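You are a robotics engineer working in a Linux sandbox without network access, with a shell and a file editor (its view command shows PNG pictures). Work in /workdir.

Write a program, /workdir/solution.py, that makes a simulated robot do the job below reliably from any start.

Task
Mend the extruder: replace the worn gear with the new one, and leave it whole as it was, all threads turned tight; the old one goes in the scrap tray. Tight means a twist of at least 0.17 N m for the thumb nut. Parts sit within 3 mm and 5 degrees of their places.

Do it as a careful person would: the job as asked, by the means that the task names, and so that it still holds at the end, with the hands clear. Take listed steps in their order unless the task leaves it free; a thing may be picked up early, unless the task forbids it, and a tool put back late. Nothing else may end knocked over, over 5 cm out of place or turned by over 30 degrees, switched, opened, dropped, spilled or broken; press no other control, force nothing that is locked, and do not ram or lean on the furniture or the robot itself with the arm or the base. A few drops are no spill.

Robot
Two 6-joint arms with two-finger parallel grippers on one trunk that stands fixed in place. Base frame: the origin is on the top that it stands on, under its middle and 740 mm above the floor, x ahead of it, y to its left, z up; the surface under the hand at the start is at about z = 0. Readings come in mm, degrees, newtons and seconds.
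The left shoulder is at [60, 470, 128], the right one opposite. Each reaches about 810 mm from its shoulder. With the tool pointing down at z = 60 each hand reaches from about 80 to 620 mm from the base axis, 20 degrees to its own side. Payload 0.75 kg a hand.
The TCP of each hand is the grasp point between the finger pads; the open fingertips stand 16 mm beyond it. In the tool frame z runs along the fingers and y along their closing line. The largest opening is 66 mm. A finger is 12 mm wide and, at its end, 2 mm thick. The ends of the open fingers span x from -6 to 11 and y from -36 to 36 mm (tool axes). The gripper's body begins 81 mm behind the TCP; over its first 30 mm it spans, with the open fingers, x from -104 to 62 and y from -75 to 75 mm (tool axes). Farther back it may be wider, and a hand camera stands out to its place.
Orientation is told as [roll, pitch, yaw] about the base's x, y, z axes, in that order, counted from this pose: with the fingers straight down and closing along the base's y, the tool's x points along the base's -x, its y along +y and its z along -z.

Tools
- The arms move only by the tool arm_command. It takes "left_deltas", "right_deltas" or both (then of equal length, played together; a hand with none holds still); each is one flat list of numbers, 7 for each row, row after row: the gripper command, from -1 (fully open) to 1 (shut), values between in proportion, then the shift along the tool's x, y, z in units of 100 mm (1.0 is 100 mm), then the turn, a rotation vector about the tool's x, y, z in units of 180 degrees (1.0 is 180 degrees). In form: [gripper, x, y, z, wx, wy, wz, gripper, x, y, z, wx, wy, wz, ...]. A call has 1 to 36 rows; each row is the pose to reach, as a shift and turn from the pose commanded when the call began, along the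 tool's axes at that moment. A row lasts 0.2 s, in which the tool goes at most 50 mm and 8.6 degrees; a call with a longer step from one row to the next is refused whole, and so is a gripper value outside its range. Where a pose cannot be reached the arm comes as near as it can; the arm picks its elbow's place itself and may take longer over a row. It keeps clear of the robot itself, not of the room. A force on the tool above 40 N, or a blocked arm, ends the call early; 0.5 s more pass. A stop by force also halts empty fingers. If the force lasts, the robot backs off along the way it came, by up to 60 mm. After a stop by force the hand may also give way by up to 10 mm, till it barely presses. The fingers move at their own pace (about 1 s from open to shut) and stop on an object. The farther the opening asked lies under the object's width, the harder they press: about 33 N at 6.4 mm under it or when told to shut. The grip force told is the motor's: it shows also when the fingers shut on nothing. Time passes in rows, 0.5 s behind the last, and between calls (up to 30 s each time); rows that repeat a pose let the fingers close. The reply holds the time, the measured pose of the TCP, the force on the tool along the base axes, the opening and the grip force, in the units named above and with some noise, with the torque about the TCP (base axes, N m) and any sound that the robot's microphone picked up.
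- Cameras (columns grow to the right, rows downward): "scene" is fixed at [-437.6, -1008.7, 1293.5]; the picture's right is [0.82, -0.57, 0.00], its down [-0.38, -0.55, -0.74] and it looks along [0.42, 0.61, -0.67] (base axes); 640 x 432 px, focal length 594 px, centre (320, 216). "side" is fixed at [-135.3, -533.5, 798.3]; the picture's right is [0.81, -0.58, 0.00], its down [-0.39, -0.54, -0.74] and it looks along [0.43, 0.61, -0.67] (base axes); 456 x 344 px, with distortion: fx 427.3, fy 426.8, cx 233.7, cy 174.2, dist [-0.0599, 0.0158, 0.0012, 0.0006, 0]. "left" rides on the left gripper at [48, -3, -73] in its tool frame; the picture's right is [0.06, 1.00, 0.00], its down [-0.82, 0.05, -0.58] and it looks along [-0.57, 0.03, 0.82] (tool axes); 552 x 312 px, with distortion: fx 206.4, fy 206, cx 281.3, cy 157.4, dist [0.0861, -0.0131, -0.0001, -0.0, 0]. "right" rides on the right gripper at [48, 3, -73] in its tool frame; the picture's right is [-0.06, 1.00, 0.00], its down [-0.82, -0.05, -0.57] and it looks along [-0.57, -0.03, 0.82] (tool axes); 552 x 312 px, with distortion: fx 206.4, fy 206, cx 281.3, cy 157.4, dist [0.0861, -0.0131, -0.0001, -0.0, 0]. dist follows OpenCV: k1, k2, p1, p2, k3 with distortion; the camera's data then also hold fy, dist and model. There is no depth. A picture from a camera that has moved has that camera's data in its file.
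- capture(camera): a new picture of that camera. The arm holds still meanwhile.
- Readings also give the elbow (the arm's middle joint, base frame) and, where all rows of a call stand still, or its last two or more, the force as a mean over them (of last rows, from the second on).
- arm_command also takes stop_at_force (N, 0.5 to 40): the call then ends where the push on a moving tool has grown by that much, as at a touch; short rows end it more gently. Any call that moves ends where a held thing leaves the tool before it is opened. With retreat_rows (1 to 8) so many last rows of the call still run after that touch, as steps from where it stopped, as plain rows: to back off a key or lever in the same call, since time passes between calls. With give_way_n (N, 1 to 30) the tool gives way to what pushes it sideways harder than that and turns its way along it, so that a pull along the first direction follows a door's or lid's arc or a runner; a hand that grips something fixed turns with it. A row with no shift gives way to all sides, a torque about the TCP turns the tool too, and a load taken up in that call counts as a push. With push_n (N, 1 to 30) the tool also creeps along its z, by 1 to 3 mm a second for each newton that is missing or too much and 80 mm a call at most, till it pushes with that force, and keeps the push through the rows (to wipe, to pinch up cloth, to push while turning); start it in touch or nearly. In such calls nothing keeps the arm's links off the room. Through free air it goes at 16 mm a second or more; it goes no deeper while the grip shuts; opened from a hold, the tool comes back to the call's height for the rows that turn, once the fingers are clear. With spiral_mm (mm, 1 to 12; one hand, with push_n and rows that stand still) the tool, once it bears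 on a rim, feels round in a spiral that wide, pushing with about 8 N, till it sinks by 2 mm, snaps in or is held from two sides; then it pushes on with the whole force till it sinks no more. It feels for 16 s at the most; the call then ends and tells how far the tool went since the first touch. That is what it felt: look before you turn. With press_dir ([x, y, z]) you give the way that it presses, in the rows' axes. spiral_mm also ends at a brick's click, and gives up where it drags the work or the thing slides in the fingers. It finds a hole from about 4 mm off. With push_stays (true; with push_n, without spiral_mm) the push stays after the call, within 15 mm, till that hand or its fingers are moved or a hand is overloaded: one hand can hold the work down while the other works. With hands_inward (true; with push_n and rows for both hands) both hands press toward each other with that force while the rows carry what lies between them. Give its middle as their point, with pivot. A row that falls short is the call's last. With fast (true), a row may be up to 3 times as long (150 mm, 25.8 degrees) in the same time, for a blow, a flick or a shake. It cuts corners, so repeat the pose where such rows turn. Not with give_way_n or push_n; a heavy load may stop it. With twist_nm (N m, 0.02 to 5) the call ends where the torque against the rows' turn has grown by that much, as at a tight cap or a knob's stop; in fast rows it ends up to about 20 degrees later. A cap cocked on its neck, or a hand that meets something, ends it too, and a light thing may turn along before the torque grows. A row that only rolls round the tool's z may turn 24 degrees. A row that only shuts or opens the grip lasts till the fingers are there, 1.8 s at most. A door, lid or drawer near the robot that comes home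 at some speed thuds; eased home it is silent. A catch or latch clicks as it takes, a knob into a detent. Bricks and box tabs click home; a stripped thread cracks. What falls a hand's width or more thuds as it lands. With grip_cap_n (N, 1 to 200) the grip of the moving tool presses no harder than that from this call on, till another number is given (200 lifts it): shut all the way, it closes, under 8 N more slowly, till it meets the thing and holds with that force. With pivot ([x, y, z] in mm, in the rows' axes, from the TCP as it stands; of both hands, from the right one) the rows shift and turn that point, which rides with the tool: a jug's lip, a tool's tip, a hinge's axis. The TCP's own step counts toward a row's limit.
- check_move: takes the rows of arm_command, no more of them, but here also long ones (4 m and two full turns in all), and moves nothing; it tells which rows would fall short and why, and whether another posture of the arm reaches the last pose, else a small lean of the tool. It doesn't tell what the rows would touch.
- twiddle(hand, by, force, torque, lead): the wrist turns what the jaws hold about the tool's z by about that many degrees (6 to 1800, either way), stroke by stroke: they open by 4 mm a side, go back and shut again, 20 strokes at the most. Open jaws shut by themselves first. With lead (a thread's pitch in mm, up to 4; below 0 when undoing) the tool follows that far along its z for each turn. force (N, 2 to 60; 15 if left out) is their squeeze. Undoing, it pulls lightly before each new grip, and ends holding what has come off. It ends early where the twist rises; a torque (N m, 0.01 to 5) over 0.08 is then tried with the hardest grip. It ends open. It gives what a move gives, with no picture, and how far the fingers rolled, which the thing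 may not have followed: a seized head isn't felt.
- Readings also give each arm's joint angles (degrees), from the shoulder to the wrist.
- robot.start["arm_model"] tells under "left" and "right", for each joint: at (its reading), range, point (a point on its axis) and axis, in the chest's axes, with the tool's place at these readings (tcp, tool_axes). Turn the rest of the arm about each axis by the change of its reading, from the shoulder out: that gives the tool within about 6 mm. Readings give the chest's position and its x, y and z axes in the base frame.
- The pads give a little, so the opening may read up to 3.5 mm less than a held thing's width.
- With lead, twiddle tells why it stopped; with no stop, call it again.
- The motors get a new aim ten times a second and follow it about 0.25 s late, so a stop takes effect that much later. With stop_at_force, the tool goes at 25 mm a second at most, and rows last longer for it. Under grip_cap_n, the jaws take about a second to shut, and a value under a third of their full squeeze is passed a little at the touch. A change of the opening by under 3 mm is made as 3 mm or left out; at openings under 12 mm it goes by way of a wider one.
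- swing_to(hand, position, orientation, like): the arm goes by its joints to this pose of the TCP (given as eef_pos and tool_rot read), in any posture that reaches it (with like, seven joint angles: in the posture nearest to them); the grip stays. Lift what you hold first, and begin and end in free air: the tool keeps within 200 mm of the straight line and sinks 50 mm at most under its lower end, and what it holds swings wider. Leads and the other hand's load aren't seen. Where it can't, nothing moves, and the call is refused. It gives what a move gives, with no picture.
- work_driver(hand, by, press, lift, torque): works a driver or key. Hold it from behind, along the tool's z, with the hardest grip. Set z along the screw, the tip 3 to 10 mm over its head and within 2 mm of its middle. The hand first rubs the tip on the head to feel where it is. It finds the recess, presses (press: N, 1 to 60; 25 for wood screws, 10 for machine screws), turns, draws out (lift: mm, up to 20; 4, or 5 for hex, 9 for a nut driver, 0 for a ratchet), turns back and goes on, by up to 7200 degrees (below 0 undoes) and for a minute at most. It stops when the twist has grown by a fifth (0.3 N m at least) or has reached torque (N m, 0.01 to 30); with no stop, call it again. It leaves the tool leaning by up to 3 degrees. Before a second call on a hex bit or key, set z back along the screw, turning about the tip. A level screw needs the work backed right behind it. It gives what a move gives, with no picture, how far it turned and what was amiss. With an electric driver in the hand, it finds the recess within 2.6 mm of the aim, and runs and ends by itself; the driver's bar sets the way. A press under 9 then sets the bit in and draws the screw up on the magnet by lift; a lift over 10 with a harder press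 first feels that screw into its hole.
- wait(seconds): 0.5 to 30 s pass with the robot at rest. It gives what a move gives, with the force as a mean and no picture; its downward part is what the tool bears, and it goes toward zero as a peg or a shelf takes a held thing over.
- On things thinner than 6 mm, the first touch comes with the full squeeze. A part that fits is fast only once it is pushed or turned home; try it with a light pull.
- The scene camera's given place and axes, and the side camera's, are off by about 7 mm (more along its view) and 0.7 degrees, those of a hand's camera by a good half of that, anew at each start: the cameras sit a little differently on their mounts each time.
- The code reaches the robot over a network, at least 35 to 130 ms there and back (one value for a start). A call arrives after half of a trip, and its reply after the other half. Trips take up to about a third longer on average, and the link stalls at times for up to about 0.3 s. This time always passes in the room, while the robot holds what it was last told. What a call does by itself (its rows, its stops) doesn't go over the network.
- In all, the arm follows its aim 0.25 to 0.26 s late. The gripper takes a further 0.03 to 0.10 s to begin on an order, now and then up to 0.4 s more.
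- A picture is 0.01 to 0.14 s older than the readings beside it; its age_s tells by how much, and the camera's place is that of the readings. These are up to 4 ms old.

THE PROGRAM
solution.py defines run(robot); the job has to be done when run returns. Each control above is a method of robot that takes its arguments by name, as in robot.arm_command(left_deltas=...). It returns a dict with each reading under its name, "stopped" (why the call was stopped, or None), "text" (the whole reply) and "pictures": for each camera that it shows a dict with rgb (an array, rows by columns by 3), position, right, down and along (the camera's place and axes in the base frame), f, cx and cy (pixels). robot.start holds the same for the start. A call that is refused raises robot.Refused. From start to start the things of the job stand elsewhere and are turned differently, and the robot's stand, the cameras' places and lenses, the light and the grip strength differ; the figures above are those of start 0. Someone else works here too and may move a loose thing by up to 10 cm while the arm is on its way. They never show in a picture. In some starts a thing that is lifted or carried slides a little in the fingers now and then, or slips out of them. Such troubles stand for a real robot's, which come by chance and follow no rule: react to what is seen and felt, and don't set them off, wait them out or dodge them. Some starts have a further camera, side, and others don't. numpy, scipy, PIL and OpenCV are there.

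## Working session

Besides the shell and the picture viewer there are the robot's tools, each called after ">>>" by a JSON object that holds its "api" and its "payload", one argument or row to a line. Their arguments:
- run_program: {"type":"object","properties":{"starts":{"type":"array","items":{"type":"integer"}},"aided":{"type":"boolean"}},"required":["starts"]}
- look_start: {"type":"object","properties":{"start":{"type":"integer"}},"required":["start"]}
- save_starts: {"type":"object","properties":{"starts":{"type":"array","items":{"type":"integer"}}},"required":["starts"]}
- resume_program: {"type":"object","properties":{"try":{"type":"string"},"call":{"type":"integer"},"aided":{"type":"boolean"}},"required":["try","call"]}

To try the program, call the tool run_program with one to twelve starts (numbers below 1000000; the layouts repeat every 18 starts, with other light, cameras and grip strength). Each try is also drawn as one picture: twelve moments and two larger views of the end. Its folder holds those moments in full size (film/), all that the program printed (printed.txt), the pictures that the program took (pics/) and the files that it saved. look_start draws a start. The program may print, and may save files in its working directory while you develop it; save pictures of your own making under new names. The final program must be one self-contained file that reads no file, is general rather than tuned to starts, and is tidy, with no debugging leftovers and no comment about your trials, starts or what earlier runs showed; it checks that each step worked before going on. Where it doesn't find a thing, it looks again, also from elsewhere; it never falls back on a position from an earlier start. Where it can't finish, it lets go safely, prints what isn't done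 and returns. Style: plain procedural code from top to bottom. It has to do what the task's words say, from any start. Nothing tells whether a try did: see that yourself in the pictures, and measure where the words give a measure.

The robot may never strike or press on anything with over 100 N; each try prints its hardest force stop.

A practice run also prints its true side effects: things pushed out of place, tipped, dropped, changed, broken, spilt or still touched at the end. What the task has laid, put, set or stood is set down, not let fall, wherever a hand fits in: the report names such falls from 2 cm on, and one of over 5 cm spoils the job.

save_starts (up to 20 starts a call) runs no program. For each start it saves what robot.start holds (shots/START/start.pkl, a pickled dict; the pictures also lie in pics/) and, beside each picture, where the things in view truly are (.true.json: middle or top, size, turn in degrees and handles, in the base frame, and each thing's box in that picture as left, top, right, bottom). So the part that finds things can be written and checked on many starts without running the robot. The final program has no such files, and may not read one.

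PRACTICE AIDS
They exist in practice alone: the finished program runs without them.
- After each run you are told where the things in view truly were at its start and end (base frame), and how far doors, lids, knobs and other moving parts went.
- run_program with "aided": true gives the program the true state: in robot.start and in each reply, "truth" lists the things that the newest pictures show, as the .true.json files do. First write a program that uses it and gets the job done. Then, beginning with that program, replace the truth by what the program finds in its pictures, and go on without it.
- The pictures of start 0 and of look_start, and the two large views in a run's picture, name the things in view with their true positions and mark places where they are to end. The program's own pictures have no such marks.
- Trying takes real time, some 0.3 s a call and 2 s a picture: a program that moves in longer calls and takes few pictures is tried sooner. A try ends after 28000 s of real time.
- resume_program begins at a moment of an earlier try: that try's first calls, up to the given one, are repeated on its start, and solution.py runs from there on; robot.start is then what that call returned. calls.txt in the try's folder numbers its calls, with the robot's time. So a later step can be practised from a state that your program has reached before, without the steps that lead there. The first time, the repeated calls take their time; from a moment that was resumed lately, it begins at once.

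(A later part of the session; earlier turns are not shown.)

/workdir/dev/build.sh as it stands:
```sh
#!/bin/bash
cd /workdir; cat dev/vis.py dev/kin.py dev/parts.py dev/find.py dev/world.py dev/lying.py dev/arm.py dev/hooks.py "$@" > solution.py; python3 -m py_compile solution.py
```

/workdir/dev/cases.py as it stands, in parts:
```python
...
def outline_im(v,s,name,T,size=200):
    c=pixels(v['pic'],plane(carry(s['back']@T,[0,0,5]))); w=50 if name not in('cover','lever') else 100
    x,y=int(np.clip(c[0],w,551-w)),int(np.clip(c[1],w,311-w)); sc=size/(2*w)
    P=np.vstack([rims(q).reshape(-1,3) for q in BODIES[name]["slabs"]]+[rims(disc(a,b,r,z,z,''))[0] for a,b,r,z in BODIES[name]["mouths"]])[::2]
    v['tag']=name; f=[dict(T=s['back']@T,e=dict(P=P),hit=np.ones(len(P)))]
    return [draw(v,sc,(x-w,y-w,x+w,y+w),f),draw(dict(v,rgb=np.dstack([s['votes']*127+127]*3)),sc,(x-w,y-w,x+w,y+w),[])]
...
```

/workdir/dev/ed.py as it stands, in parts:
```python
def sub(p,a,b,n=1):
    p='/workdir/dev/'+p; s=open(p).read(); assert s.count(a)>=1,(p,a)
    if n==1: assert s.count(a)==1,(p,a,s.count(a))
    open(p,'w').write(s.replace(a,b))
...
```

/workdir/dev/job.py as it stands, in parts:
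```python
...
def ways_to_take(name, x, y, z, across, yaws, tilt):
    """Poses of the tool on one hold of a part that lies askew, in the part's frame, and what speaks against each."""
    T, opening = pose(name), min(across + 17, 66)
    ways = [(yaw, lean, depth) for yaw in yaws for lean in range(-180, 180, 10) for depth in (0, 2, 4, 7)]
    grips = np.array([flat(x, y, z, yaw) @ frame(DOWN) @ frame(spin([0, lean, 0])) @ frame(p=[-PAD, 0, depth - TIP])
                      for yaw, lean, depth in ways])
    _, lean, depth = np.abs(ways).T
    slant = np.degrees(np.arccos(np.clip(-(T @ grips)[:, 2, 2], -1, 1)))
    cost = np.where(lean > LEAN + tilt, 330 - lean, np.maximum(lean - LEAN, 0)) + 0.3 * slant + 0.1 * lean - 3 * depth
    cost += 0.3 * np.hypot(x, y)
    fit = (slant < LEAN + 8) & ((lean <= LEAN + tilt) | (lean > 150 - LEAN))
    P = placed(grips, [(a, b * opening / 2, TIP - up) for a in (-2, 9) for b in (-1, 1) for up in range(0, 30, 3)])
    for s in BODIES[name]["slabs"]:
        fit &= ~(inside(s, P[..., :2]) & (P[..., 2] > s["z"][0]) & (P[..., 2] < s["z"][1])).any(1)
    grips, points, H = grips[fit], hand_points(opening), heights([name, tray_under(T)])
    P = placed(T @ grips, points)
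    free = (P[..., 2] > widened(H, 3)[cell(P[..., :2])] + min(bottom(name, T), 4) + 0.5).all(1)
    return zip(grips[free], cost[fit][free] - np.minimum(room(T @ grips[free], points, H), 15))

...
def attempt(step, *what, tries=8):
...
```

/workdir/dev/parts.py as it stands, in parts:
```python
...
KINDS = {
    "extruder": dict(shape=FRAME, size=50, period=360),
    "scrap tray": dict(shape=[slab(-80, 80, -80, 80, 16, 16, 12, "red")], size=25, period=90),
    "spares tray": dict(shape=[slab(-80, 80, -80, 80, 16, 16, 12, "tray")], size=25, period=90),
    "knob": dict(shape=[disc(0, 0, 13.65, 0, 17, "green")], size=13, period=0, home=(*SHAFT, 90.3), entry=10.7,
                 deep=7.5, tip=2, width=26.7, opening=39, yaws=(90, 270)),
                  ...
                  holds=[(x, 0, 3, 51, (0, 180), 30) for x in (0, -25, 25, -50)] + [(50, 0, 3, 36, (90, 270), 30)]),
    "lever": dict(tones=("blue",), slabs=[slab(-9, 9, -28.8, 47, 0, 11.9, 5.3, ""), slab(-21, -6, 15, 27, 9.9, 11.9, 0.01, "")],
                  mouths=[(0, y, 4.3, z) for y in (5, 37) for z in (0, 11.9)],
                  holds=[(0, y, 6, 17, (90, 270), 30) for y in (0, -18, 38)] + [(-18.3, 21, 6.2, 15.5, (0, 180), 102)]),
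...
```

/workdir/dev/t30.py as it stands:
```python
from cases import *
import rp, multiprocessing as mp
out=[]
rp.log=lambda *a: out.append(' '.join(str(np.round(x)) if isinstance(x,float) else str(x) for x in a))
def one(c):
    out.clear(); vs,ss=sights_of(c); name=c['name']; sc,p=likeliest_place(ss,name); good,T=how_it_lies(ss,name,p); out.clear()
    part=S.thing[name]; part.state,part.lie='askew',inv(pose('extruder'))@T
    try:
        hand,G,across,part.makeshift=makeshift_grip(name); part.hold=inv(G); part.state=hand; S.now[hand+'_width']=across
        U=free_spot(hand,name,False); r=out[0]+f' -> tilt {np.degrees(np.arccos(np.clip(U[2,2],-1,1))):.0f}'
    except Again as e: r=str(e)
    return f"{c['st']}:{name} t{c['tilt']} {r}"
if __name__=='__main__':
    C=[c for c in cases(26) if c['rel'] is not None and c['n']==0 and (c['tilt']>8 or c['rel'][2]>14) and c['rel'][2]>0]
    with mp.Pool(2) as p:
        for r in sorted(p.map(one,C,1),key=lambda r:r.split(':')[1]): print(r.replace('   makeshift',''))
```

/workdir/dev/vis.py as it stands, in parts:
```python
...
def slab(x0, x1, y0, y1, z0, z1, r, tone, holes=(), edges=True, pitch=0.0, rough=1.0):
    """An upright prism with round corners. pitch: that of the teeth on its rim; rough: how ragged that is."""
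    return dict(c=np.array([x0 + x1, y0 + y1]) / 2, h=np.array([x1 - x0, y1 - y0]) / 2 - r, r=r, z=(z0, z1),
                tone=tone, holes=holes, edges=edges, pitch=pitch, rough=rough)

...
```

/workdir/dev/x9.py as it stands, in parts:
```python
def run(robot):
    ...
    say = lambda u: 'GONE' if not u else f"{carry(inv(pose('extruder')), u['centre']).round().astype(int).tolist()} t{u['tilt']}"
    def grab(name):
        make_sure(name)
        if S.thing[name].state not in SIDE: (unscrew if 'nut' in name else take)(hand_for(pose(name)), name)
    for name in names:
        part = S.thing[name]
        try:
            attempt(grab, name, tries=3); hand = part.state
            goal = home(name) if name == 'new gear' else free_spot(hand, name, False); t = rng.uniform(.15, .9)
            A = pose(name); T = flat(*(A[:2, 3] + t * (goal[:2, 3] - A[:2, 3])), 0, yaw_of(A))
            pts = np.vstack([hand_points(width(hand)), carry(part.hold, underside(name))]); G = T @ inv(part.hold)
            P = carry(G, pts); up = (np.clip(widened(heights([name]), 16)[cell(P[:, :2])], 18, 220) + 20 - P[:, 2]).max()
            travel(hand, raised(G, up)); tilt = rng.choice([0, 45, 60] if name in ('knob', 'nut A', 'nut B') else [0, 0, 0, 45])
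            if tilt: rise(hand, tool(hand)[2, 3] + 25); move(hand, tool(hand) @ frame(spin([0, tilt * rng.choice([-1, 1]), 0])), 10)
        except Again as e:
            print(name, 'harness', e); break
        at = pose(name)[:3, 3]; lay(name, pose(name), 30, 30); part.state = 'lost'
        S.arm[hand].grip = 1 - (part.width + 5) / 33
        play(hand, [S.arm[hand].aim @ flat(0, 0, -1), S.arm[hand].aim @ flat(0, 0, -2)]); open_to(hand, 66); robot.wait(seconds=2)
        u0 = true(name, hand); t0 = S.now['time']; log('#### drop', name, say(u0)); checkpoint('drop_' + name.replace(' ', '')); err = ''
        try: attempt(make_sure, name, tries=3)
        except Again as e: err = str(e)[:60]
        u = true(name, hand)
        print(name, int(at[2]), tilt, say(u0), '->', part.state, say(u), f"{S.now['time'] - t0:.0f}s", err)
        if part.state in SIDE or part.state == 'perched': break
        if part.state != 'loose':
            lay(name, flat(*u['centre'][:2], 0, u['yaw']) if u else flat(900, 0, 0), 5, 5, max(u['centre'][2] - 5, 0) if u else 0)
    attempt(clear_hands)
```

```bash
cd /workdir/dev; export OMP_NUM_THREADS=1 OPENBLAS_NUM_THREADS=1; time python3 t30.py
```

```text
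10:cover t15  left (50, 0, 3, 36) lean -10.0 slant 6.0 cost 1.0 -> tilt 0
11:cover t17  left (50, 0, 3, 36) lean -10.0 slant 10.0 cost 3.0 -> tilt 0
3:cover t172  left (-25, 0, 3, 51) lean -180.0 slant 8.0 cost 163.0 -> tilt 180
2:cover t18  left (50, 0, 3, 36) lean -10.0 slant 28.0 cost 19.0 -> tilt 0
8:cover t180  left (0, 0, 3, 51) lean -180.0 slant 1.0 cost 164.0 -> tilt 180
6:cover t21  left (50, 0, 3, 36) lean 10.0 slant 12.0 cost -10.0 -> tilt 0
0:cover t65 the cover lies where it can't be taken
7:cover t9  left (0, 0, 3, 51) lean 10.0 slant 1.0 cost -32.0 -> tilt 0
6:knob t180  left (0, 0, 8.7, 26.7) lean -140.0 slant 42.0 cost 115.0 -> tilt 102
7:knob t180  left (0, 0, 8.7, 26.7) lean 140.0 slant 43.0 cost 133.0 -> tilt 102
1:knob t180  right (0, 0, 8.7, 26.7) lean 110.0 slant 40.0 cost 102.0 -> tilt 72
4:knob t180 the knob lies where it can't be taken
11:knob t90  left (0, 0, 8.7, 26.7) lean -50.0 slant 39.0 cost -1.0 -> tilt 12
10:lever t10  left (0, 0, 6, 17) lean 10.0 slant 10.0 cost -19.0 -> tilt 0
4:lever t169 the lever lies where it can't be taken
8:lever t175  left (-18.3, 21, 6.2, 15.5) lean 140.0 slant 24.0 cost 142.0 -> tilt 102
3:lever t176  left (0, 0, 6, 17) lean -180.0 slant 12.0 cost 160.0 -> tilt 180
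5:lever t180  left (0, 0, 6, 17) lean -180.0 slant 13.0 cost 167.0 -> tilt 180
2:lever t180  left (0, 0, 6, 17) lean -180.0 slant 3.0 cost 144.0 -> tilt 180
9:lever t3  left (-18.3, 21, 6.2, 15.5) lean 0.0 slant 9.0 cost -11.0 -> tilt 0
2:new gear t0  left (0, 0, 16, 12.5) lean 0.0 slant 1.0 cost -35.0 -> tilt 0
4:new gear t140  left (0, 0, 4, 45) lean 100.0 slant 38.0 cost 62.0 -> tilt 62
8:new gear t17  left (0, 0, 16, 12.5) lean 10.0 slant 14.0 cost -31.0 -> tilt 0
0:new gear t18  left (0, 0, 16, 12.5) lean 0.0 slant 16.0 cost -16.0 -> tilt 0
9:new gear t20  left (0, 0, 16, 12.5) lean 10.0 slant 16.0 cost -30.0 -> tilt 0
10:new gear t24  left (0, 0, 16, 12.5) lean 10.0 slant 14.0 cost -15.0 -> tilt 0
3:new gear t30  left (0, 0, 16, 12.5) lean 10.0 slant 22.0 cost -18.0 -> tilt 0
11:new gear t58  right (0, 0, 4, 45) lean -70.0 slant 20.0 cost 29.0 -> tilt 32
9:nut A t180  left (0, 0, 8, 22.5) lean -170.0 slant 8.0 cost 177.0 -> tilt 180
8:nut A t180  left (0, 0, 8, 22.5) lean 140.0 slant 38.0 cost 120.0 -> tilt 102
10:nut A t180  left (0, 0, 8, 22.5) lean 140.0 slant 38.0 cost 124.0 -> tilt 102
2:nut A t180 the nut A lies where it can't be taken
5:nut A t26  left (0, 0, 8, 22.5) lean 10.0 slant 15.0 cost 0.0 -> tilt 0
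3:nut A t90  left (0, 0, 8, 22.5) lean 100.0 slant 19.0 cost 84.0 -> tilt 62
11:nut A t90  left (0, 0, 8, 22.5) lean 60.0 slant 30.0 cost 22.0 -> tilt 22
7:nut B t139  left (0, 0, 8, 22.5) lean 140.0 slant 8.0 cost 120.0 -> tilt 102
2:nut B t180  left (0, 0, 8, 22.5) lean -140.0 slant 41.0 cost 124.0 -> tilt 102
1:nut B t180  left (0, 0, 8, 22.5) lean -150.0 slant 30.0 cost 126.0 -> tilt 112
6:nut B t90  left (0, 0, 8, 22.5) lean -120.0 slant 24.0 cost 84.0 -> tilt 82
1:worn gear t130  left (0, 0, 4, 45) lean 120.0 slant 20.0 cost 81.0 -> tilt 82
6:worn gear t140  left (0, 0, 4, 45) lean 140.0 slant 13.0 cost 121.0 -> tilt 102
8:worn gear t140  left (0, 0, 4, 45) lean 150.0 slant 17.0 cost 134.0 -> tilt 112
10:worn gear t17  left (0, 0, 16, 12.5) lean 0.0 slant 15.0 cost -20.0 -> tilt 0
4:worn gear t176 the worn gear lies where it can't be taken
11:worn gear t18  left (0, 0, 16, 12.5) lean 0.0 slant 18.0 cost -19.0 -> tilt 0
2:worn gear t180 the worn gear lies where it can't be taken
7:worn gear t21  left (0, 0, 16, 12.5) lean 10.0 slant 10.0 cost -20.0 -> tilt 0
0:worn gear t26  left (0, 0, 16, 12.5) lean 0.0 slant 22.0 cost -18.0 -> tilt 0
real	3m20.541s
user	6m20.168s
sys	0m12.256s
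```

```bash
cd /workdir/dev; python3 - <<'EOF'
from ed import *
sub('job.py','330 - lean','400 - lean')
sub('parts.py','''    "lever": dict(tones=("blue",), slabs=[slab(-9, 9, -28.8, 47, 0, 11.9, 5.3, ""), slab(-21, -6, 15, 27, 9.9, 11.9, 0.01, "")],
''','''    "lever": dict(tones=("blue", "white", "steel", "dun"), slabs=KINDS["lever"]["shape"],
''')
s=open('t30.py').read().replace("and c['rel'][2]>0]","and c['rel'][2]>0 and c['name'] in sys.argv[1].split(',')]"); open('t30.py','w').write(s)
EOF
export OMP_NUM_THREADS=1 OPENBLAS_NUM_THREADS=1; python3 reg.py 26 lever; python3 t30.py lever
```

```text
lev right 16 of 17 | shares of right: [0.67 0.69 0.7  0.71 0.72 0.72 0.74 0.77]
   wrong: 7:lever:0(t0>17 e9 z-1 s0.80)
10:lever t10  left (0, 0, 6, 17) lean 0.0 slant 11.0 cost -16.0 -> tilt 0
4:lever t169 the lever lies where it can't be taken
8:lever t175  left (0, 0, 6, 17) lean -180.0 slant 14.0 cost 228.0 -> tilt 180
3:lever t176  left (0, -18, 6, 17) lean -180.0 slant 10.0 cost 222.0 -> tilt 180
5:lever t180  left (-18.3, 21, 6.2, 15.5) lean -180.0 slant 13.0 cost 237.0 -> tilt 180
2:lever t180  left (0, 0, 6, 17) lean -180.0 slant 7.0 cost 216.0 -> tilt 180
9:lever t3  left (-18.3, 21, 6.2, 15.5) lean 0.0 slant 10.0 cost -11.0 -> tilt 0
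```

```bash
cd /workdir/dev; export OMP_NUM_THREADS=1; sed -i 's/else 100$/else 60/' cases.py; sed -i "s/c=pixels(v\['pic'\],plane(carry(s\['back'\]@T,\[0,0,5\])))/c=pixels(v['pic'],plane(carry(s['back']@T,[0,9*(name=='lever'),5])))/" cases.py; python3 cases.py 26 5:lever:0 2:lever:0 7:lever:0 | grep -v fits
```

```text
5:lever:0 [-115.  -60.    6.] 180 -> 0.79 [-118.29  -63.54    6.33] 167.0
2:lever:0 [ -29. -137.    6.] 180 -> 0.72 [ -30.09 -148.32    7.43] 173.0
7:lever:0 [-110. -133.    6.] 0 -> 0.8 [-103.52 -139.44    7.04] 17.0
```

View /workdir/pics/m.png

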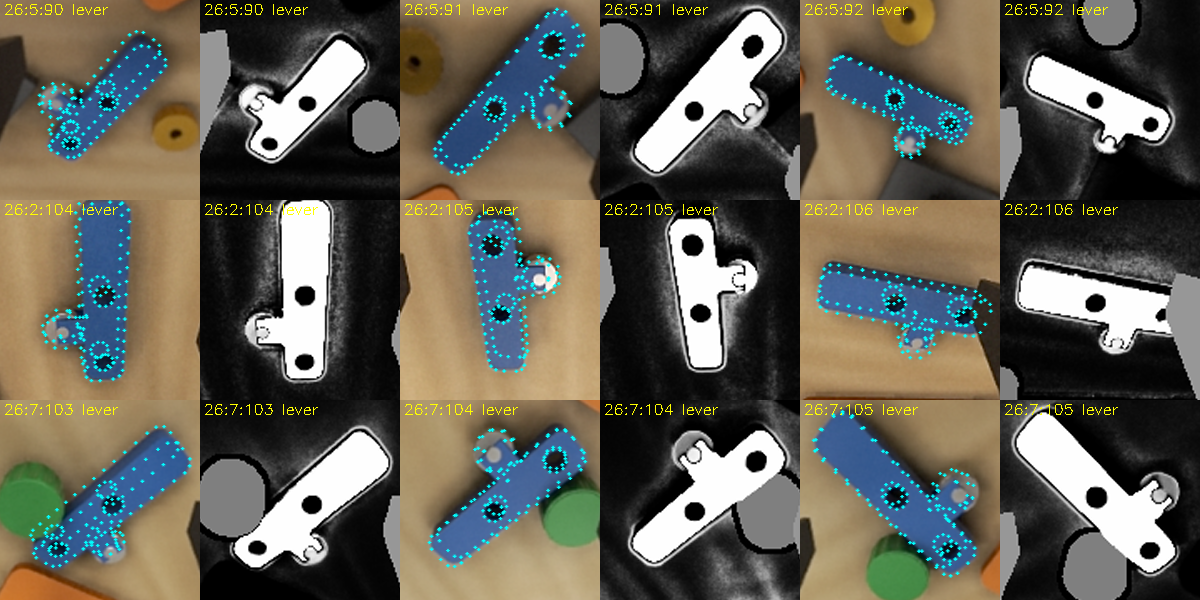

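```bash
cd /workdir/dev; python3 - <<'EOF'
from ed import *
sub('parts.py','''    "lever": dict(tones=("blue", "white", "steel", "dun"), slabs=KINDS["lever"]["shape"],
''','''    "lever": dict(tones=("blue",), slabs=[*KINDS["lever"]["shape"][:2], slab(-21, -6, 15, 27, 0, 2, 0.01, "blue")],
''')
EOF
export OMP_NUM_THREADS=1 OPENBLAS_NUM_THREADS=1; python3 cases.py 26 5:lever:0 2:lever:0 7:lever:0 8:lever:0 | grep -v fits;  python3 t30.py lever
```

```text
5:lever:0 [-115.  -60.    6.] 180 -> 0.73 [-118.58  -63.67    5.9 ] 168.0
2:lever:0 [ -29. -137.    6.] 180 -> 0.69 [ -30.56 -149.28    6.2 ] 178.0
7:lever:0 [-110. -133.    6.] 0 -> 0.77 [-103.98 -139.16    6.05] 13.0
8:lever:0 [  87. -141.    9.] 175 -> 0.59 [  83.16 -140.05    9.96] 165.0
10:lever t10  left (0, 0, 6, 17) lean 0.0 slant 11.0 cost -24.0 -> tilt 0
4:lever t169 the lever lies where it can't be taken
8:lever t175  left (-18.3, 21, 6.2, 15.5) lean 140.0 slant 26.0 cost 148.0 -> tilt 102
3:lever t176  left (0, -18, 6, 17) lean -180.0 slant 7.0 cost 221.0 -> tilt 180
5:lever t180  left (0, 0, 6, 17) lean -180.0 slant 12.0 cost 237.0 -> tilt 180
2:lever t180  left (0, 0, 6, 17) lean -180.0 slant 2.0 cost 214.0 -> tilt 180
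9:lever t3  left (-18.3, 21, 6.2, 15.5) lean 0.0 slant 2.0 cost -9.0 -> tilt 0
```

```bash
cd /workdir/dev; tail -12 ../runs/026_start6/printed.txt | cut -c1-200; python3 - <<'EOF'
from ed import *
sub('x9.py',"tilt = rng.choice([0, 45, 60] if name in ('knob', 'nut A', 'nut B') else [0, 0, 0, 45])","tilt = rng.choice([0, 0, 45] if name in ('knob', 'nut A', 'nut B') else [0])")
sub('x9.py',"t = rng.uniform(.15, .9)","t = rng.uniform(.1, .7)")
sub('x9.py',"attempt(make_sure, name, tries=3)","attempt(make_sure, name, tries=2)")
EOF
./build.sh dev/job.py dev/x9.py
```

```text
    find(hand_for(pose(n)), n)
    ~~~~^^^^^^^^^^^^^^^^^^^^^^
  File "solution.py", line 1215, in find
    if size_up(name, [sight], place):
       ~~~~~~~^^^^^^^^^^^^^^^^^^^^^^
  File "solution.py", line 1190, in size_up
    share, T = how_it_lies(sights[1:], name, place)
               ~~~~~~~~~~~^^^^^^^^^^^^^^^^^^^^^^^^^
  File "solution.py", line 801, in how_it_lies
    log('   fits', [(int(a), int(np.degrees(np.arccos(T[2, 2])))) for a, b, T in fits])
                             ~~~^^^^^^^^^^^^^^^^^^^^^^^^^^^^^^^^
ValueError: cannot convert float NaN to integer
```

>>> {"api": "run_program", "payload": {
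  "starts": [12,13,14,15,16,17,18,19,20,21,22,23],
  "aided": true
}}

```text
start 12: the program ran to its end; ended at 1189 s after 729 calls; force stops 0; side effects: none; picture: runs/027_start12/film.png
truly, at the start (base frame, mm): extruder middle [332.0, 81.0, 50.0], turned -141.0 degrees; new gear middle [428.0, 339.0, 15.0], turned -90.0 degrees; idler lever middle [299.0, 70.0, 73.0], turned -141.0 degrees; extruder cover middle [341.0, 88.0, 83.0], turned -141.0 degrees; thumb nut middle [384.0, 122.0, 93.0], turned -141.0 degrees; thumb nut middle [309.0, 42.0, 92.0], turned -141.0 degrees; feed knob middle [352.0, 97.0, 99.0], turned -141.0 degrees; worn gear middle [327.0, 77.0, 68.0], turned -141.0 degrees; extruder tray top [283.0, -268.0, 4.0], turned -57.0 degrees; extruder leaflet middle [566.0, -17.0, 133.0], turned -95.0 degrees; scrap tray middle [283.0, -268.0, 8.0], turned -57.0 degrees; extruder spares tray middle [428.0, 339.0, 8.0], turned -90.0 degrees
truly, at the end (base frame, mm): extruder middle [331.0, 83.0, 50.0], turned -141.0 degrees; new gear middle [128.0, 136.0, 11.0], turned -68.0 degrees; idler lever middle [173.0, 200.0, 6.0], turned 120.0 degrees; extruder cover middle [255.0, 167.0, 3.0], turned -126.0 degrees; thumb nut middle [341.0, 219.0, 7.0], turned -106.0 degrees; thumb nut middle [171.0, 85.0, 7.0], turned 5.0 degrees; feed knob middle [315.0, 173.0, 9.0], turned -143.0 degrees; worn gear middle [293.0, 294.0, 11.0], turned -124.0 degrees; extruder tray top [283.0, -268.0, 4.0], turned -57.0 degrees; scrap tray middle [283.0, -268.0, 8.0], turned -57.0 degrees; extruder spares tray middle [428.0, 339.0, 8.0], turned -90.0 degrees
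knob 33 0 [-46, -85, 9] t0 -> loose [-46, -85, 9] t0 31s 
nut A 40 0 [-94, -100, 7] t180 -> lost [-94, -100, 7] t180 95s the nut A is not where it was
nut B 108 0 [49, 1, 92] t0 -> loose [123, -105, 7] t0 105s 
cover 71 0 [5, -114, 3] t0 -> loose [5, -114, 3] t0 38s 
lever 93 0 [61, -55, 16] t6 -> loose [48, -194, 6] t0 189s 
worn gear 34 0 [-41, -87, 29] t0 -> loose [-105, -192, 11] t0 100s 
new gear 66 0 [-86, -66, 18] t19 -> loose [123, -173, 11] t0 100s

start 13: the program ran to its end; ended at 1243 s after 741 calls; force stops 0; side effects: none; picture: runs/027_start13/film.png
truly, at the start (base frame, mm): extruder middle [322.0, 142.0, 50.0], turned -122.0 degrees; new gear middle [309.0, 405.0, 15.0], turned -112.0 degrees; idler lever middle [294.0, 120.0, 73.0], turned -122.0 degrees; extruder cover middle [328.0, 151.0, 83.0], turned -122.0 degrees; thumb nut middle [358.0, 198.0, 93.0], turned -122.0 degrees; thumb nut middle [313.0, 98.0, 92.0], turned -122.0 degrees; feed knob middle [336.0, 163.0, 99.0], turned -122.0 degrees; worn gear middle [319.0, 136.0, 68.0], turned -122.0 degrees; extruder tray top [221.0, -150.0, 4.0], turned -91.0 degrees; extruder spares tray middle [309.0, 405.0, 8.0], turned -112.0 degrees; scrap tray middle [221.0, -150.0, 8.0], turned -91.0 degrees; extruder leaflet middle [545.0, 170.0, 133.0], turned -87.0 degrees
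truly, at the end (base frame, mm): extruder middle [322.0, 142.0, 50.0], turned -122.0 degrees; new gear middle [94.0, 240.0, 11.0], turned -178.0 degrees; idler lever middle [186.0, 173.0, 6.0], turned -119.0 degrees; extruder cover middle [165.0, 281.0, 3.0], turned -60.0 degrees; thumb nut middle [250.0, 163.0, 7.0], turned 61.0 degrees; thumb nut middle [157.0, 111.0, 7.0], turned 66.0 degrees; feed knob middle [255.0, 249.0, 9.0], turned 171.0 degrees; worn gear middle [93.0, 167.0, 11.0], turned -153.0 degrees; extruder tray top [221.0, -150.0, 4.0], turned -91.0 degrees; extruder spares tray middle [309.0, 405.0, 8.0], turned -112.0 degrees; scrap tray middle [221.0, -150.0, 8.0], turned -91.0 degrees; extruder leaflet middle [545.0, 170.0, 133.0], turned -87.0 degrees
knob 142 45 [-39, -12, 101] t36 -> loose [-53, -107, 9] t0 100s 
nut A 111 45 [22, -76, 7] t0 -> loose [22, -76, 7] t0 33s 
nut B 123 45 [167, -47, 7] t180 -> loose [117, -126, 7] t0 201s 
cover 120 0 [-20, -85, 12] t19 -> loose [-32, -210, 3] t0 113s 
lever 34 0 [49, -134, 6] t0 -> loose [49, -134, 6] t0 36s 
worn gear 33 0 [40, -96, 23] t1 -> loose [104, -210, 11] t0 109s 
new gear 38 0 [-162, -126, 21] t16 -> loose [43, -247, 11] t0 108s

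start 14: the program ran to its end; ended at 1159 s after 689 calls; force stops 0; side effects: none; picture: runs/027_start14/film.png
truly, at the start (base frame, mm): extruder middle [304.0, -51.0, 50.0], turned -78.0 degrees; new gear middle [339.0, 281.0, 15.0], turned -79.0 degrees; idler lever middle [300.0, -86.0, 73.0], turned -78.0 degrees; extruder cover middle [302.0, -40.0, 83.0], turned -78.0 degrees; thumb nut middle [290.0, 14.0, 93.0], turned -78.0 degrees; thumb nut middle [329.0, -88.0, 92.0], turned -78.0 degrees; feed knob middle [299.0, -26.0, 99.0], turned -78.0 degrees; worn gear middle [306.0, -57.0, 68.0], turned -78.0 degrees; extruder tray top [429.0, -296.0, 4.0], turned -57.0 degrees; extruder leaflet middle [553.0, 65.0, 133.0], turned -91.0 degrees; extruder spares tray middle [339.0, 281.0, 8.0], turned -79.0 degrees; scrap tray middle [429.0, -296.0, 8.0], turned -57.0 degrees
truly, at the end (base frame, mm): extruder middle [304.0, -50.0, 50.0], turned -78.0 degrees; new gear middle [321.0, 137.0, 11.0], turned -80.0 degrees; idler lever middle [294.0, -169.0, 6.0], turned -78.0 degrees; extruder cover middle [148.0, -105.0, 3.0], turned -90.0 degrees; thumb nut middle [289.0, 36.0, 17.0], turned -114.0 degrees; thumb nut middle [219.0, -152.0, 7.0], turned -86.0 degrees; feed knob middle [238.0, -62.0, 9.0], turned -78.0 degrees; worn gear middle [210.0, -225.0, 11.0], turned -72.0 degrees; extruder tray top [429.0, -296.0, 4.0], turned -57.0 degrees; extruder spares tray middle [339.0, 281.0, 8.0], turned -79.0 degrees; scrap tray middle [429.0, -296.0, 8.0], turned -57.0 degrees; extruder leaflet middle [553.0, 65.0, 133.0], turned -91.0 degrees
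knob 50 0 [1, -63, 9] t0 -> loose [1, -63, 9] t0 34s 
nut A 66 45 [-91, 5, 17] t180 -> lost [-91, 5, 17] t180 61s the nut A lies where it can't be taken
nut B 119 45 [74, -70, 7] t180 -> loose [80, -103, 7] t0 191s 
cover 92 0 [2, -91, 18] t20 -> loose [21, -163, 3] t0 123s 
lever 38 0 [113, -35, 6] t0 -> loose [113, -35, 6] t0 40s 
worn gear 34 0 [105, -82, 23] t1 -> loose [150, -128, 11] t0 115s 
new gear 40 0 [-180, 59, 11] t0 -> loose [-180, 59, 11] t0 36s

start 15: the program ran to its end; ended at 1567 s after 891 calls; force stops 0; side effects: extruder worn was dropped, not set down; picture: runs/027_start15/film.png
truly, at the start (base frame, mm): extruder middle [312.0, 22.0, 50.0], turned -85.0 degrees; new gear middle [348.0, 363.0, 15.0], turned -128.0 degrees; idler lever middle [303.0, -12.0, 73.0], turned -85.0 degrees; extruder cover middle [311.0, 33.0, 83.0], turned -85.0 degrees; thumb nut middle [306.0, 88.0, 93.0], turned -85.0 degrees; thumb nut middle [332.0, -19.0, 92.0], turned -85.0 degrees; feed knob middle [310.0, 47.0, 99.0], turned -85.0 degrees; worn gear middle [313.0, 15.0, 68.0], turned -85.0 degrees; extruder tray top [445.0, -274.0, 4.0], turned -103.0 degrees; scrap tray middle [445.0, -274.0, 8.0], turned -103.0 degrees; extruder leaflet middle [588.0, 148.0, 133.0], turned -91.0 degrees; extruder spares tray middle [348.0, 363.0, 8.0], turned -128.0 degrees
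truly, at the end (base frame, mm): extruder middle [312.0, 21.0, 50.0], turned -85.0 degrees; new gear middle [327.0, 180.0, 11.0], turned -128.0 degrees; idler lever middle [280.0, 193.0, 6.0], turned 3.0 degrees; extruder cover middle [138.0, 121.0, 3.0], turned 90.0 degrees; thumb nut middle [341.0, 144.0, 7.0], turned 96.0 degrees; thumb nut middle [235.0, -128.0, 7.0], turned -44.0 degrees; feed knob middle [211.0, 149.0, 9.0], turned -75.0 degrees; worn gear middle [456.0, 51.0, 11.0], turned -97.0 degrees; extruder tray top [445.0, -274.0, 4.0], turned -103.0 degrees; extruder spares tray middle [348.0, 362.0, 8.0], turned -128.0 degrees; scrap tray middle [445.0, -274.0, 8.0], turned -103.0 degrees; extruder leaflet middle [588.0, 148.0, 133.0], turned -91.0 degrees
knob 129 45 [-37, -217, 9] t180 -> loose [-139, -82, 9] t0 291s 
nut A 40 0 [-124, 46, 7] t0 -> loose [-124, 46, 7] t0 32s 
nut B 111 45 [94, -52, 12] t90 -> loose [142, -83, 7] t0 116s 
cover 110 0 [-55, -9, 80] t63 -> loose [-116, -159, 3] t0 130s 
lever 66 0 [58, -69, 12] t9 -> loose [-176, -11, 6] t0 334s 
worn gear 107 0 [-19, 152, 11] t0 -> loose [-19, 152, 11] t0 40s 
new gear 37 0 [-159, 35, 11] t0 -> loose [-159, 35, 11] t0 35s

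start 16: the program ran to its end; ended at 549 s after 312 calls; force stops 0; side effects: none; picture: runs/027_start16/film.png
truly, at the start (base frame, mm): extruder middle [209.0, 209.0, 50.0], turned -85.0 degrees; new gear middle [409.0, 466.0, 15.0], turned -92.0 degrees; idler lever middle [199.0, 175.0, 73.0], turned -85.0 degrees; extruder cover middle [208.0, 220.0, 83.0], turned -85.0 degrees; thumb nut middle [203.0, 275.0, 93.0], turned -85.0 degrees; thumb nut middle [228.0, 168.0, 92.0], turned -85.0 degrees; feed knob middle [207.0, 234.0, 99.0], turned -85.0 degrees; worn gear middle [209.0, 202.0, 68.0], turned -85.0 degrees; extruder tray top [258.0, -94.0, 4.0], turned -68.0 degrees; spool stand leaflet middle [525.0, -815.0, 173.0], turned -90.0 degrees; extruder spares tray middle [409.0, 466.0, 8.0], turned -92.0 degrees; extruder leaflet middle [515.0, 63.0, 133.0], turned -92.0 degrees; scrap tray middle [258.0, -94.0, 8.0], turned -68.0 degrees
truly, at the end (base frame, mm): extruder middle [211.0, 200.0, 50.0], turned -87.0 degrees; new gear middle [409.0, 466.0, 15.0], turned -92.0 degrees; idler lever middle [200.0, 166.0, 73.0], turned -87.0 degrees; extruder cover middle [210.0, 211.0, 83.0], turned -87.0 degrees; thumb nut middle [245.0, 347.0, 7.0], turned 60.0 degrees; thumb nut middle [228.0, 159.0, 92.0], turned -80.0 degrees; feed knob middle [109.0, 237.0, 9.0], turned -75.0 degrees; worn gear middle [211.0, 194.0, 68.0], turned -87.0 degrees; extruder tray top [258.0, -94.0, 4.0], turned -68.0 degrees; extruder spares tray middle [409.0, 466.0, 8.0], turned -92.0 degrees; scrap tray middle [258.0, -94.0, 8.0], turned -68.0 degrees; extruder leaflet middle [515.0, 63.0, 133.0], turned -92.0 degrees
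knob 78 0 [3, 201, 14] t90 -> loose [-39, -97, 9] t0 124s 
nut A harness the fingers didn't shut on the nut A as they should

start 17: the program ran to its end; ended at 1457 s after 888 calls; force stops 0; side effects: none; picture: runs/027_start17/film.png
truly, at the start (base frame, mm): extruder middle [302.0, 88.0, 50.0], turned -155.0 degrees; new gear middle [386.0, 397.0, 15.0], turned -121.0 degrees; idler lever middle [267.0, 85.0, 73.0], turned -155.0 degrees; extruder cover middle [312.0, 93.0, 83.0], turned -155.0 degrees; thumb nut middle [362.0, 116.0, 93.0], turned -155.0 degrees; thumb nut middle [271.0, 56.0, 92.0], turned -155.0 degrees; feed knob middle [325.0, 99.0, 99.0], turned -155.0 degrees; worn gear middle [296.0, 85.0, 68.0], turned -155.0 degrees; extruder tray top [280.0, -179.0, 4.0], turned -116.0 degrees; scrap tray middle [280.0, -179.0, 8.0], turned -116.0 degrees; extruder leaflet middle [552.0, 44.0, 133.0], turned -95.0 degrees; extruder spares tray middle [386.0, 397.0, 8.0], turned -121.0 degrees
truly, at the end (base frame, mm): extruder middle [300.0, 89.0, 50.0], turned -156.0 degrees; new gear middle [325.0, 231.0, 11.0], turned -118.0 degrees; idler lever middle [43.0, 142.0, 6.0], turned 29.0 degrees; extruder cover middle [278.0, 168.0, 18.0], turned -174.0 degrees; thumb nut middle [193.0, 155.0, 7.0], turned -111.0 degrees; thumb nut middle [142.0, 26.0, 7.0], turned 137.0 degrees; feed knob middle [249.0, 194.0, 9.0], turned -134.0 degrees; worn gear middle [137.0, 103.0, 11.0], turned -175.0 degrees; extruder tray top [280.0, -179.0, 4.0], turned -116.0 degrees; extruder spares tray middle [386.0, 397.0, 8.0], turned -121.0 degrees; scrap tray middle [280.0, -179.0, 8.0], turned -116.0 degrees; extruder leaflet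 middle [552.0, 44.0, 133.0], turned -95.0 degrees
knob 40 0 [-28, -79, 14] t90 -> loose [1, -118, 9] t0 102s 
nut A 46 0 [-93, -89, 7] t180 -> loose [69, -107, 7] t0 187s 
nut B 99 0 [169, -5, 7] t0 -> loose [169, -5, 7] t0 47s 
cover 118 0 [-14, -81, 18] t11 -> lost [-14, -81, 18] t11 67s the cover lies where it can't be taken
lever 94 0 [126, -47, 11] t172 -> lost [213, -150, 6] t180 313s the lever is not where it was
worn gear 67 0 [-10, -54, 27] t11 -> loose [143, -78, 11] t0 102s 
new gear 38 0 [-80, -120, 11] t0 -> loose [-80, -120, 11] t0 35s

start 18: the program ran to its end; ended at 1718 s after 988 calls; force stops 0; side effects: none; picture: runs/027_start18/film.png
truly, at the start (base frame, mm): extruder middle [242.0, 126.0, 50.0], turned -50.0 degrees; new gear middle [309.0, 370.0, 15.0], turned -112.0 degrees; idler lever middle [254.0, 93.0, 73.0], turned -50.0 degrees; extruder cover middle [235.0, 135.0, 83.0], turned -50.0 degrees; thumb nut middle [200.0, 177.0, 93.0], turned -50.0 degrees; thumb nut middle [281.0, 104.0, 92.0], turned -50.0 degrees; feed knob middle [226.0, 146.0, 99.0], turned -50.0 degrees; worn gear middle [246.0, 121.0, 68.0], turned -50.0 degrees; extruder tray top [404.0, -216.0, 4.0], turned -99.0 degrees; scrap tray middle [404.0, -216.0, 8.0], turned -99.0 degrees; extruder leaflet middle [579.0, 142.0, 133.0], turned -95.0 degrees; extruder spares tray middle [309.0, 370.0, 8.0], turned -112.0 degrees
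truly, at the end (base frame, mm): extruder middle [242.0, 127.0, 50.0], turned -50.0 degrees; new gear middle [276.0, 262.0, 11.0], turned -115.0 degrees; idler lever middle [409.0, 209.0, 6.0], turned 90.0 degrees; extruder cover middle [135.0, 72.0, 3.0], turned 119.0 degrees; thumb nut middle [129.0, 233.0, 7.0], turned 149.0 degrees; thumb nut middle [384.0, 140.0, 7.0], turned -132.0 degrees; feed knob middle [304.0, 190.0, 9.0], turned -44.0 degrees; worn gear middle [233.0, -79.0, 11.0], turned 53.0 degrees; extruder tray top [404.0, -216.0, 4.0], turned -99.0 degrees; extruder spares tray middle [308.0, 371.0, 8.0], turned -113.0 degrees; scrap tray middle [404.0, -216.0, 8.0], turned -99.0 degrees; extruder leaflet middle [579.0, 142.0, 133.0], turned -95.0 degrees
knob 41 0 [2, 88, 9] t0 -> loose [2, 88, 9] t0 40s 
nut A 62 0 [-106, -49, 7] t180 -> loose [-154, -18, 7] t0 178s 
nut B 122 45 [-26, 181, 7] t180 -> loose [80, 120, 7] t0 211s 
cover 81 0 [5, 72, 20] t15 -> loose [-25, -115, 3] t0 117s 
lever 40 0 [23, 105, 6] t0 -> loose [43, 184, 6] t0 206s 
worn gear 116 0 [305, -6, 12] t140 -> askew [155, -138, 11] t180 409s the worn gear doesn't come to lie upright
new gear 39 0 [-81, 114, 11] t0 -> loose [-81, 114, 11] t0 34s

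start 19: the program ran to its end; ended at 1288 s after 728 calls; force stops 0; side effects: none; picture: runs/027_start19/film.png
truly, at the start (base frame, mm): extruder middle [205.0, 118.0, 50.0], turned -139.0 degrees; new gear middle [329.0, 481.0, 15.0], turned -115.0 degrees; idler lever middle [172.0, 105.0, 73.0], turned -139.0 degrees; extruder cover middle [213.0, 126.0, 83.0], turned -139.0 degrees; thumb nut middle [254.0, 162.0, 93.0], turned -139.0 degrees; thumb nut middle [184.0, 79.0, 92.0], turned -139.0 degrees; feed knob middle [223.0, 135.0, 99.0], turned -139.0 degrees; worn gear middle [199.0, 114.0, 68.0], turned -139.0 degrees; extruder tray top [292.0, -132.0, 4.0], turned -75.0 degrees; spool stand leaflet middle [525.0, -815.0, 173.0], turned -90.0 degrees; extruder spares tray middle [329.0, 481.0, 8.0], turned -115.0 degrees; scrap tray middle [292.0, -132.0, 8.0], turned -75.0 degrees; extruder leaflet middle [531.0, 38.0, 133.0], turned -93.0 degrees
truly, at the end (base frame, mm): extruder middle [204.0, 119.0, 50.0], turned -139.0 degrees; new gear middle [364.0, 306.0, 11.0], turned -176.0 degrees; idler lever middle [374.0, 110.0, 6.0], turned -180.0 degrees; extruder cover middle [243.0, 293.0, 3.0], turned -150.0 degrees; thumb nut middle [339.0, 244.0, 7.0], turned 49.0 degrees; thumb nut middle [114.0, 233.0, 7.0], turned 3.0 degrees; feed knob middle [274.0, 48.0, 9.0], turned -121.0 degrees; worn gear middle [106.0, 168.0, 11.0], turned 78.0 degrees; extruder tray top [292.0, -132.0, 4.0], turned -75.0 degrees; extruder spares tray middle [329.0, 481.0, 8.0], turned -115.0 degrees; scrap tray middle [292.0, -132.0, 8.0], turned -75.0 degrees; extruder leaflet middle [531.0, 38.0, 133.0], turned -93.0 degrees
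knob 134 45 [-43, -230, 9] t0 -> loose [-10, 101, 9] t0 133s 
nut A 112 0 [-188, -3, 7] t0 -> loose [-188, -3, 7] t0 41s 
nut B 123 0 [31, -7, 93] t0 -> loose [-10, -142, 7] t0 101s 
cover 87 0 [-70, -60, 10] t16 -> loose [-149, -103, 3] t0 116s 
lever 71 0 [-67, 79, 12] t9 -> loose [-127, 121, 6] t0 132s 
worn gear 40 0 [-173, -32, 18] t18 -> loose [37, -99, 11] t0 121s 
new gear 35 0 [-217, -127, 15] t10 -> loose [-248, -33, 11] t0 116s

start 20: the program ran to its end; ended at 1526 s after 925 calls; force stops 0; side effects: none; picture: runs/027_start20/film.png
truly, at the start (base frame, mm): extruder middle [359.0, 84.0, 50.0], turned -85.0 degrees; new gear middle [266.0, 398.0, 15.0], turned -112.0 degrees; idler lever middle [351.0, 50.0, 73.0], turned -85.0 degrees; extruder cover middle [358.0, 95.0, 83.0], turned -85.0 degrees; thumb nut middle [353.0, 150.0, 93.0], turned -85.0 degrees; thumb nut middle [379.0, 44.0, 92.0], turned -85.0 degrees; feed knob middle [357.0, 109.0, 99.0], turned -85.0 degrees; worn gear middle [360.0, 77.0, 68.0], turned -85.0 degrees; extruder tray top [271.0, -186.0, 4.0], turned -55.0 degrees; scrap tray middle [271.0, -186.0, 8.0], turned -55.0 degrees; extruder leaflet middle [610.0, 79.0, 133.0], turned -87.0 degrees; extruder spares tray middle [266.0, 398.0, 8.0], turned -112.0 degrees
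truly, at the end (base frame, mm): extruder middle [359.0, 85.0, 50.0], turned -84.0 degrees; new gear middle [423.0, 301.0, 11.0], turned -71.0 degrees; idler lever middle [375.0, 254.0, 6.0], turned 60.0 degrees; extruder cover middle [198.0, 102.0, 3.0], turned -92.0 degrees; thumb nut middle [365.0, 191.0, 7.0], turned 109.0 degrees; thumb nut middle [271.0, 63.0, 7.0], turned -116.0 degrees; feed knob middle [276.0, 111.0, 9.0], turned -86.0 degrees; worn gear middle [238.0, 219.0, 11.0], turned -126.0 degrees; extruder tray top [271.0, -186.0, 4.0], turned -55.0 degrees; extruder spares tray middle [266.0, 398.0, 8.0], turned -112.0 degrees; scrap tray middle [271.0, -186.0, 8.0], turned -55.0 degrees
knob 42 0 [-31, -75, 9] t0 -> loose [-31, -75, 9] t0 34s 
nut A 88 0 [-103, 20, 7] t0 -> loose [-103, 20, 7] t0 30s 
nut B 97 0 [15, -87, 7] t0 -> loose [15, -87, 7] t0 33s 
cover 69 0 [-49, -67, 18] t11 -> loose [-32, -156, 3] t0 121s 
lever 107 0 [-29, 23, 62] t180 -> askew [-164, 37, 6] t180 555s the lever doesn't come to lie upright
worn gear 69 0 [-101, -57, 17] t16 -> loose [-144, -103, 11] t0 109s 
new gear 37 0 [-193, -37, 19] t21 -> loose [-207, 89, 11] t0 103s

start 21: the program ran to its end; ended at 1611 s after 943 calls; force stops 0; side effects: extruder worn was dropped, not set down; picture: runs/027_start21/film.png
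truly, at the start (base frame, mm): extruder middle [220.0, 105.0, 50.0], turned -51.0 degrees; new gear middle [390.0, 348.0, 15.0], turned -91.0 degrees; idler lever middle [232.0, 72.0, 73.0], turned -51.0 degrees; extruder cover middle [213.0, 114.0, 83.0], turned -51.0 degrees; thumb nut middle [178.0, 156.0, 93.0], turned -51.0 degrees; thumb nut middle [259.0, 83.0, 92.0], turned -51.0 degrees; feed knob middle [204.0, 125.0, 99.0], turned -51.0 degrees; worn gear middle [225.0, 100.0, 68.0], turned -51.0 degrees; extruder tray top [249.0, -209.0, 4.0], turned -64.0 degrees; extruder leaflet middle [510.0, -35.0, 133.0], turned -91.0 degrees; scrap tray middle [249.0, -209.0, 8.0], turned -64.0 degrees; extruder spares tray middle [390.0, 348.0, 8.0], turned -91.0 degrees
truly, at the end (base frame, mm): extruder middle [220.0, 106.0, 50.0], turned -50.0 degrees; new gear middle [274.0, 186.0, 11.0], turned -85.0 degrees; idler lever middle [147.0, 249.0, 6.0], turned 29.0 degrees; extruder cover middle [229.0, 293.0, 3.0], turned -60.0 degrees; thumb nut middle [74.0, 281.0, 7.0], turned 115.0 degrees; thumb nut middle [107.0, 203.0, 7.0], turned -64.0 degrees; feed knob middle [316.0, 190.0, 9.0], turned 18.0 degrees; worn gear middle [350.0, 228.0, 11.0], turned 110.0 degrees; extruder tray top [249.0, -209.0, 4.0], turned -64.0 degrees; scrap tray middle [249.0, -209.0, 8.0], turned -64.0 degrees; extruder spares tray middle [390.0, 348.0, 8.0], turned -91.0 degrees; extruder leaflet middle [510.0, -35.0, 133.0], turned -91.0 degrees
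knob 115 0 [-27, 12, 95] t0 -> loose [-8, 121, 9] t0 100s 
nut A 114 0 [-231, -6, 7] t0 -> loose [-231, -6, 7] t0 33s 
nut B 73 45 [9, 59, 7] t180 -> loose [-149, -29, 7] t0 184s 
cover 115 0 [-70, 84, 13] t172 -> askew [-142, 122, 3] t180 528s the cover doesn't come to lie upright
lever 100 0 [62, -97, 6] t0 -> loose [-160, 30, 6] t0 209s 
worn gear 113 0 [-13, 173, 11] t0 -> loose [-13, 173, 11] t0 7s 
new gear 36 0 [-30, 88, 11] t0 -> loose [-30, 88, 11] t0 35s

start 22: the program ran to its end; ended at 1306 s after 746 calls; force stops 0; side effects: extruder knob on the floor; picture: runs/027_start22/film.png
truly, at the start (base frame, mm): extruder middle [310.0, 64.0, 50.0], turned -103.0 degrees; new gear middle [292.0, 386.0, 15.0], turned -89.0 degrees; idler lever middle [291.0, 35.0, 73.0], turned -103.0 degrees; extruder cover middle [313.0, 75.0, 83.0], turned -103.0 degrees; thumb nut middle [325.0, 129.0, 93.0], turned -103.0 degrees; thumb nut middle [317.0, 20.0, 92.0], turned -103.0 degrees; feed knob middle [316.0, 89.0, 99.0], turned -103.0 degrees; worn gear middle [309.0, 58.0, 68.0], turned -103.0 degrees; extruder tray top [434.0, -207.0, 4.0], turned -65.0 degrees; scrap tray middle [434.0, -207.0, 8.0], turned -65.0 degrees; extruder spares tray middle [292.0, 386.0, 8.0], turned -89.0 degrees; extruder leaflet middle [605.0, 193.0, 133.0], turned -91.0 degrees
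truly, at the end (base frame, mm): extruder middle [309.0, 65.0, 50.0], turned -103.0 degrees; new gear middle [245.0, 215.0, 11.0], turned -179.0 degrees; idler lever middle [144.0, 53.0, 6.0], turned 21.0 degrees; extruder cover middle [236.0, 92.0, 14.0], turned -115.0 degrees; thumb nut middle [346.0, 178.0, 7.0], turned 62.0 degrees; thumb nut middle [246.0, 60.0, 12.0], turned -67.0 degrees; worn gear middle [168.0, 176.0, 11.0], turned 59.0 degrees; extruder tray top [434.0, -207.0, 4.0], turned -65.0 degrees; extruder spares tray middle [292.0, 386.0, 8.0], turned -89.0 degrees; scrap tray middle [434.0, -207.0, 8.0], turned -65.0 degrees; extruder leaflet middle [605.0, 193.0, 133.0], turned -91.0 degrees
knob 148 45 [325, -1051, -726] t90 -> lost GONE 243s the knob is nowhere to be seen
nut A 99 0 [-113, 7, 7] t0 -> loose [-113, 7, 7] t0 32s 
nut B 96 0 [22, -52, 17] t180 -> lost [22, -52, 17] t180 66s the nut B lies where it can't be taken
cover 92 0 [-5, -70, 17] t35 -> lost [-5, -70, 17] t35 83s the cover lies where it can't be taken
lever 92 0 [49, -155, 6] t0 -> loose [49, -155, 6] t0 39s 
worn gear 113 0 [-39, -126, 12] t140 -> loose [-71, -167, 11] t0 175s 
new gear 38 0 [-239, -83, 23] t23 -> loose [-127, -101, 11] t0 109s

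start 23: the program ran to its end; ended at 1715 s after 1006 calls; force stops 0; side effects: none; picture: runs/027_start23/film.png
truly, at the start (base frame, mm): extruder middle [263.0, 50.0, 50.0], turned -132.0 degrees; new gear middle [278.0, 418.0, 15.0], turned -90.0 degrees; idler lever middle [231.0, 33.0, 73.0], turned -132.0 degrees; extruder cover middle [270.0, 58.0, 83.0], turned -132.0 degrees; thumb nut middle [307.0, 99.0, 93.0], turned -132.0 degrees; thumb nut middle [246.0, 8.0, 92.0], turned -132.0 degrees; feed knob middle [279.0, 68.0, 99.0], turned -132.0 degrees; worn gear middle [258.0, 45.0, 68.0], turned -132.0 degrees; extruder tray top [283.0, -227.0, 4.0], turned -75.0 degrees; scrap tray middle [283.0, -227.0, 8.0], turned -75.0 degrees; extruder leaflet middle [526.0, 47.0, 133.0], turned -87.0 degrees; extruder spares tray middle [278.0, 418.0, 8.0], turned -90.0 degrees
truly, at the end (base frame, mm): extruder middle [261.0, 51.0, 50.0], turned -133.0 degrees; new gear middle [265.0, 314.0, 11.0], turned -83.0 degrees; idler lever middle [127.0, 86.0, 6.0], turned -29.0 degrees; extruder cover middle [259.0, 229.0, 3.0], turned -180.0 degrees; thumb nut middle [309.0, 161.0, 7.0], turned 34.0 degrees; thumb nut middle [117.0, 157.0, 7.0], turned -18.0 degrees; feed knob middle [189.0, 162.0, 9.0], turned 26.0 degrees; worn gear middle [140.0, 216.0, 11.0], turned -156.0 degrees; extruder tray top [283.0, -227.0, 4.0], turned -75.0 degrees; extruder spares tray middle [278.0, 418.0, 8.0], turned -90.0 degrees; scrap tray middle [283.0, -227.0, 8.0], turned -75.0 degrees; extruder leaflet middle [526.0, 47.0, 133.0], turned -87.0 degrees
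knob 100 0 [-25, -136, 9] t180 -> loose [-37, -121, 9] t0 185s 
nut A 46 0 [-118, -37, 7] t0 -> loose [-118, -37, 7] t0 33s 
nut B 99 0 [29, -34, 87] t17 -> loose [15, -175, 7] t0 97s 
cover 111 0 [-53, -84, 3] t180 -> askew [-135, -123, 3] t180 563s the cover doesn't come to lie upright
lever 107 0 [30, -107, 6] t180 -> lost [61, -120, 6] t180 182s the lever is not where it was
worn gear 35 0 [-35, -127, 29] t0 -> loose [-43, -199, 11] t0 107s 
new gear 36 0 [-200, -176, 11] t0 -> loose [-200, -176, 11] t0 34s
```

```bash
cd /workdir/runs/027_start16; grep -n -E '^!!|^==|play|felt' log.txt | cut -c1-150 | sed -n 1,70p | awk '{printf "%s | ", $0} END{print ""}' | sed 's/   */ /g' | cut -c1-3000
```

```text
23:== survey_ 44.2 | 40:== grab_knob 61.5 | 47:== drop_knob 69.9 | 55: play [0. 0. 0.] [0. 0. 0.] | 109: play [0. 0. 0.] [0. 0. 0.] | 124:== make_sure_knob 194.0 | 141: play [-0.1 0.2 0.4] [ 0. -0. -0.] | 151: play [-0.1 0.1 0.9] [-0. -0. -0.] | 160: play [-0.1 0.1 1.6] [-0. -0. -0.] | 169: play [-0.1 0.3 2.4] [-0. -0. -0.] | 177: play [-0.1 0.1 2.7] [-0. -0. -0.] | 185: play [-0. 0.3 3.5] [-0. -0. -0.] | 193: play [-0.1 0.2 4. ] [-0.1 -0. -0. ] | 201: play [-0. 0.2 4.7] [-0.1 -0.1 -0. ] | 210: play [-0.1 0.1 5.1] [ 0. -0. -0.] | 218: play [-0.4 0.2 5.3] [ 0. -0.1 -0. ] | 226:!! the nut A slipped out of the fingers | 227:== again_322 322.3 | 235: play [0. 0. 5.2] [0. 0. 0.] | 240: play [0. 0. 5.2] [0. 0. 0.] | 295: play [0. 0. 5.2] [0. 0. 0.] | 330: play [0. 0. 5.2] [0. 0. 0.] | 339:!! the fingers didn't shut on the nut A as they should | 340:== again_469 469.1 | 348: play [0. 0. 5.2] [0. 0. 0.] | 383: play [0. 0. 5.2] [0. 0. 0.] | 392:!! the fingers didn't shut on the nut A as they should | 393:== again_539 539.4 | 396:== clear_hands_ 548.6 | 
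```

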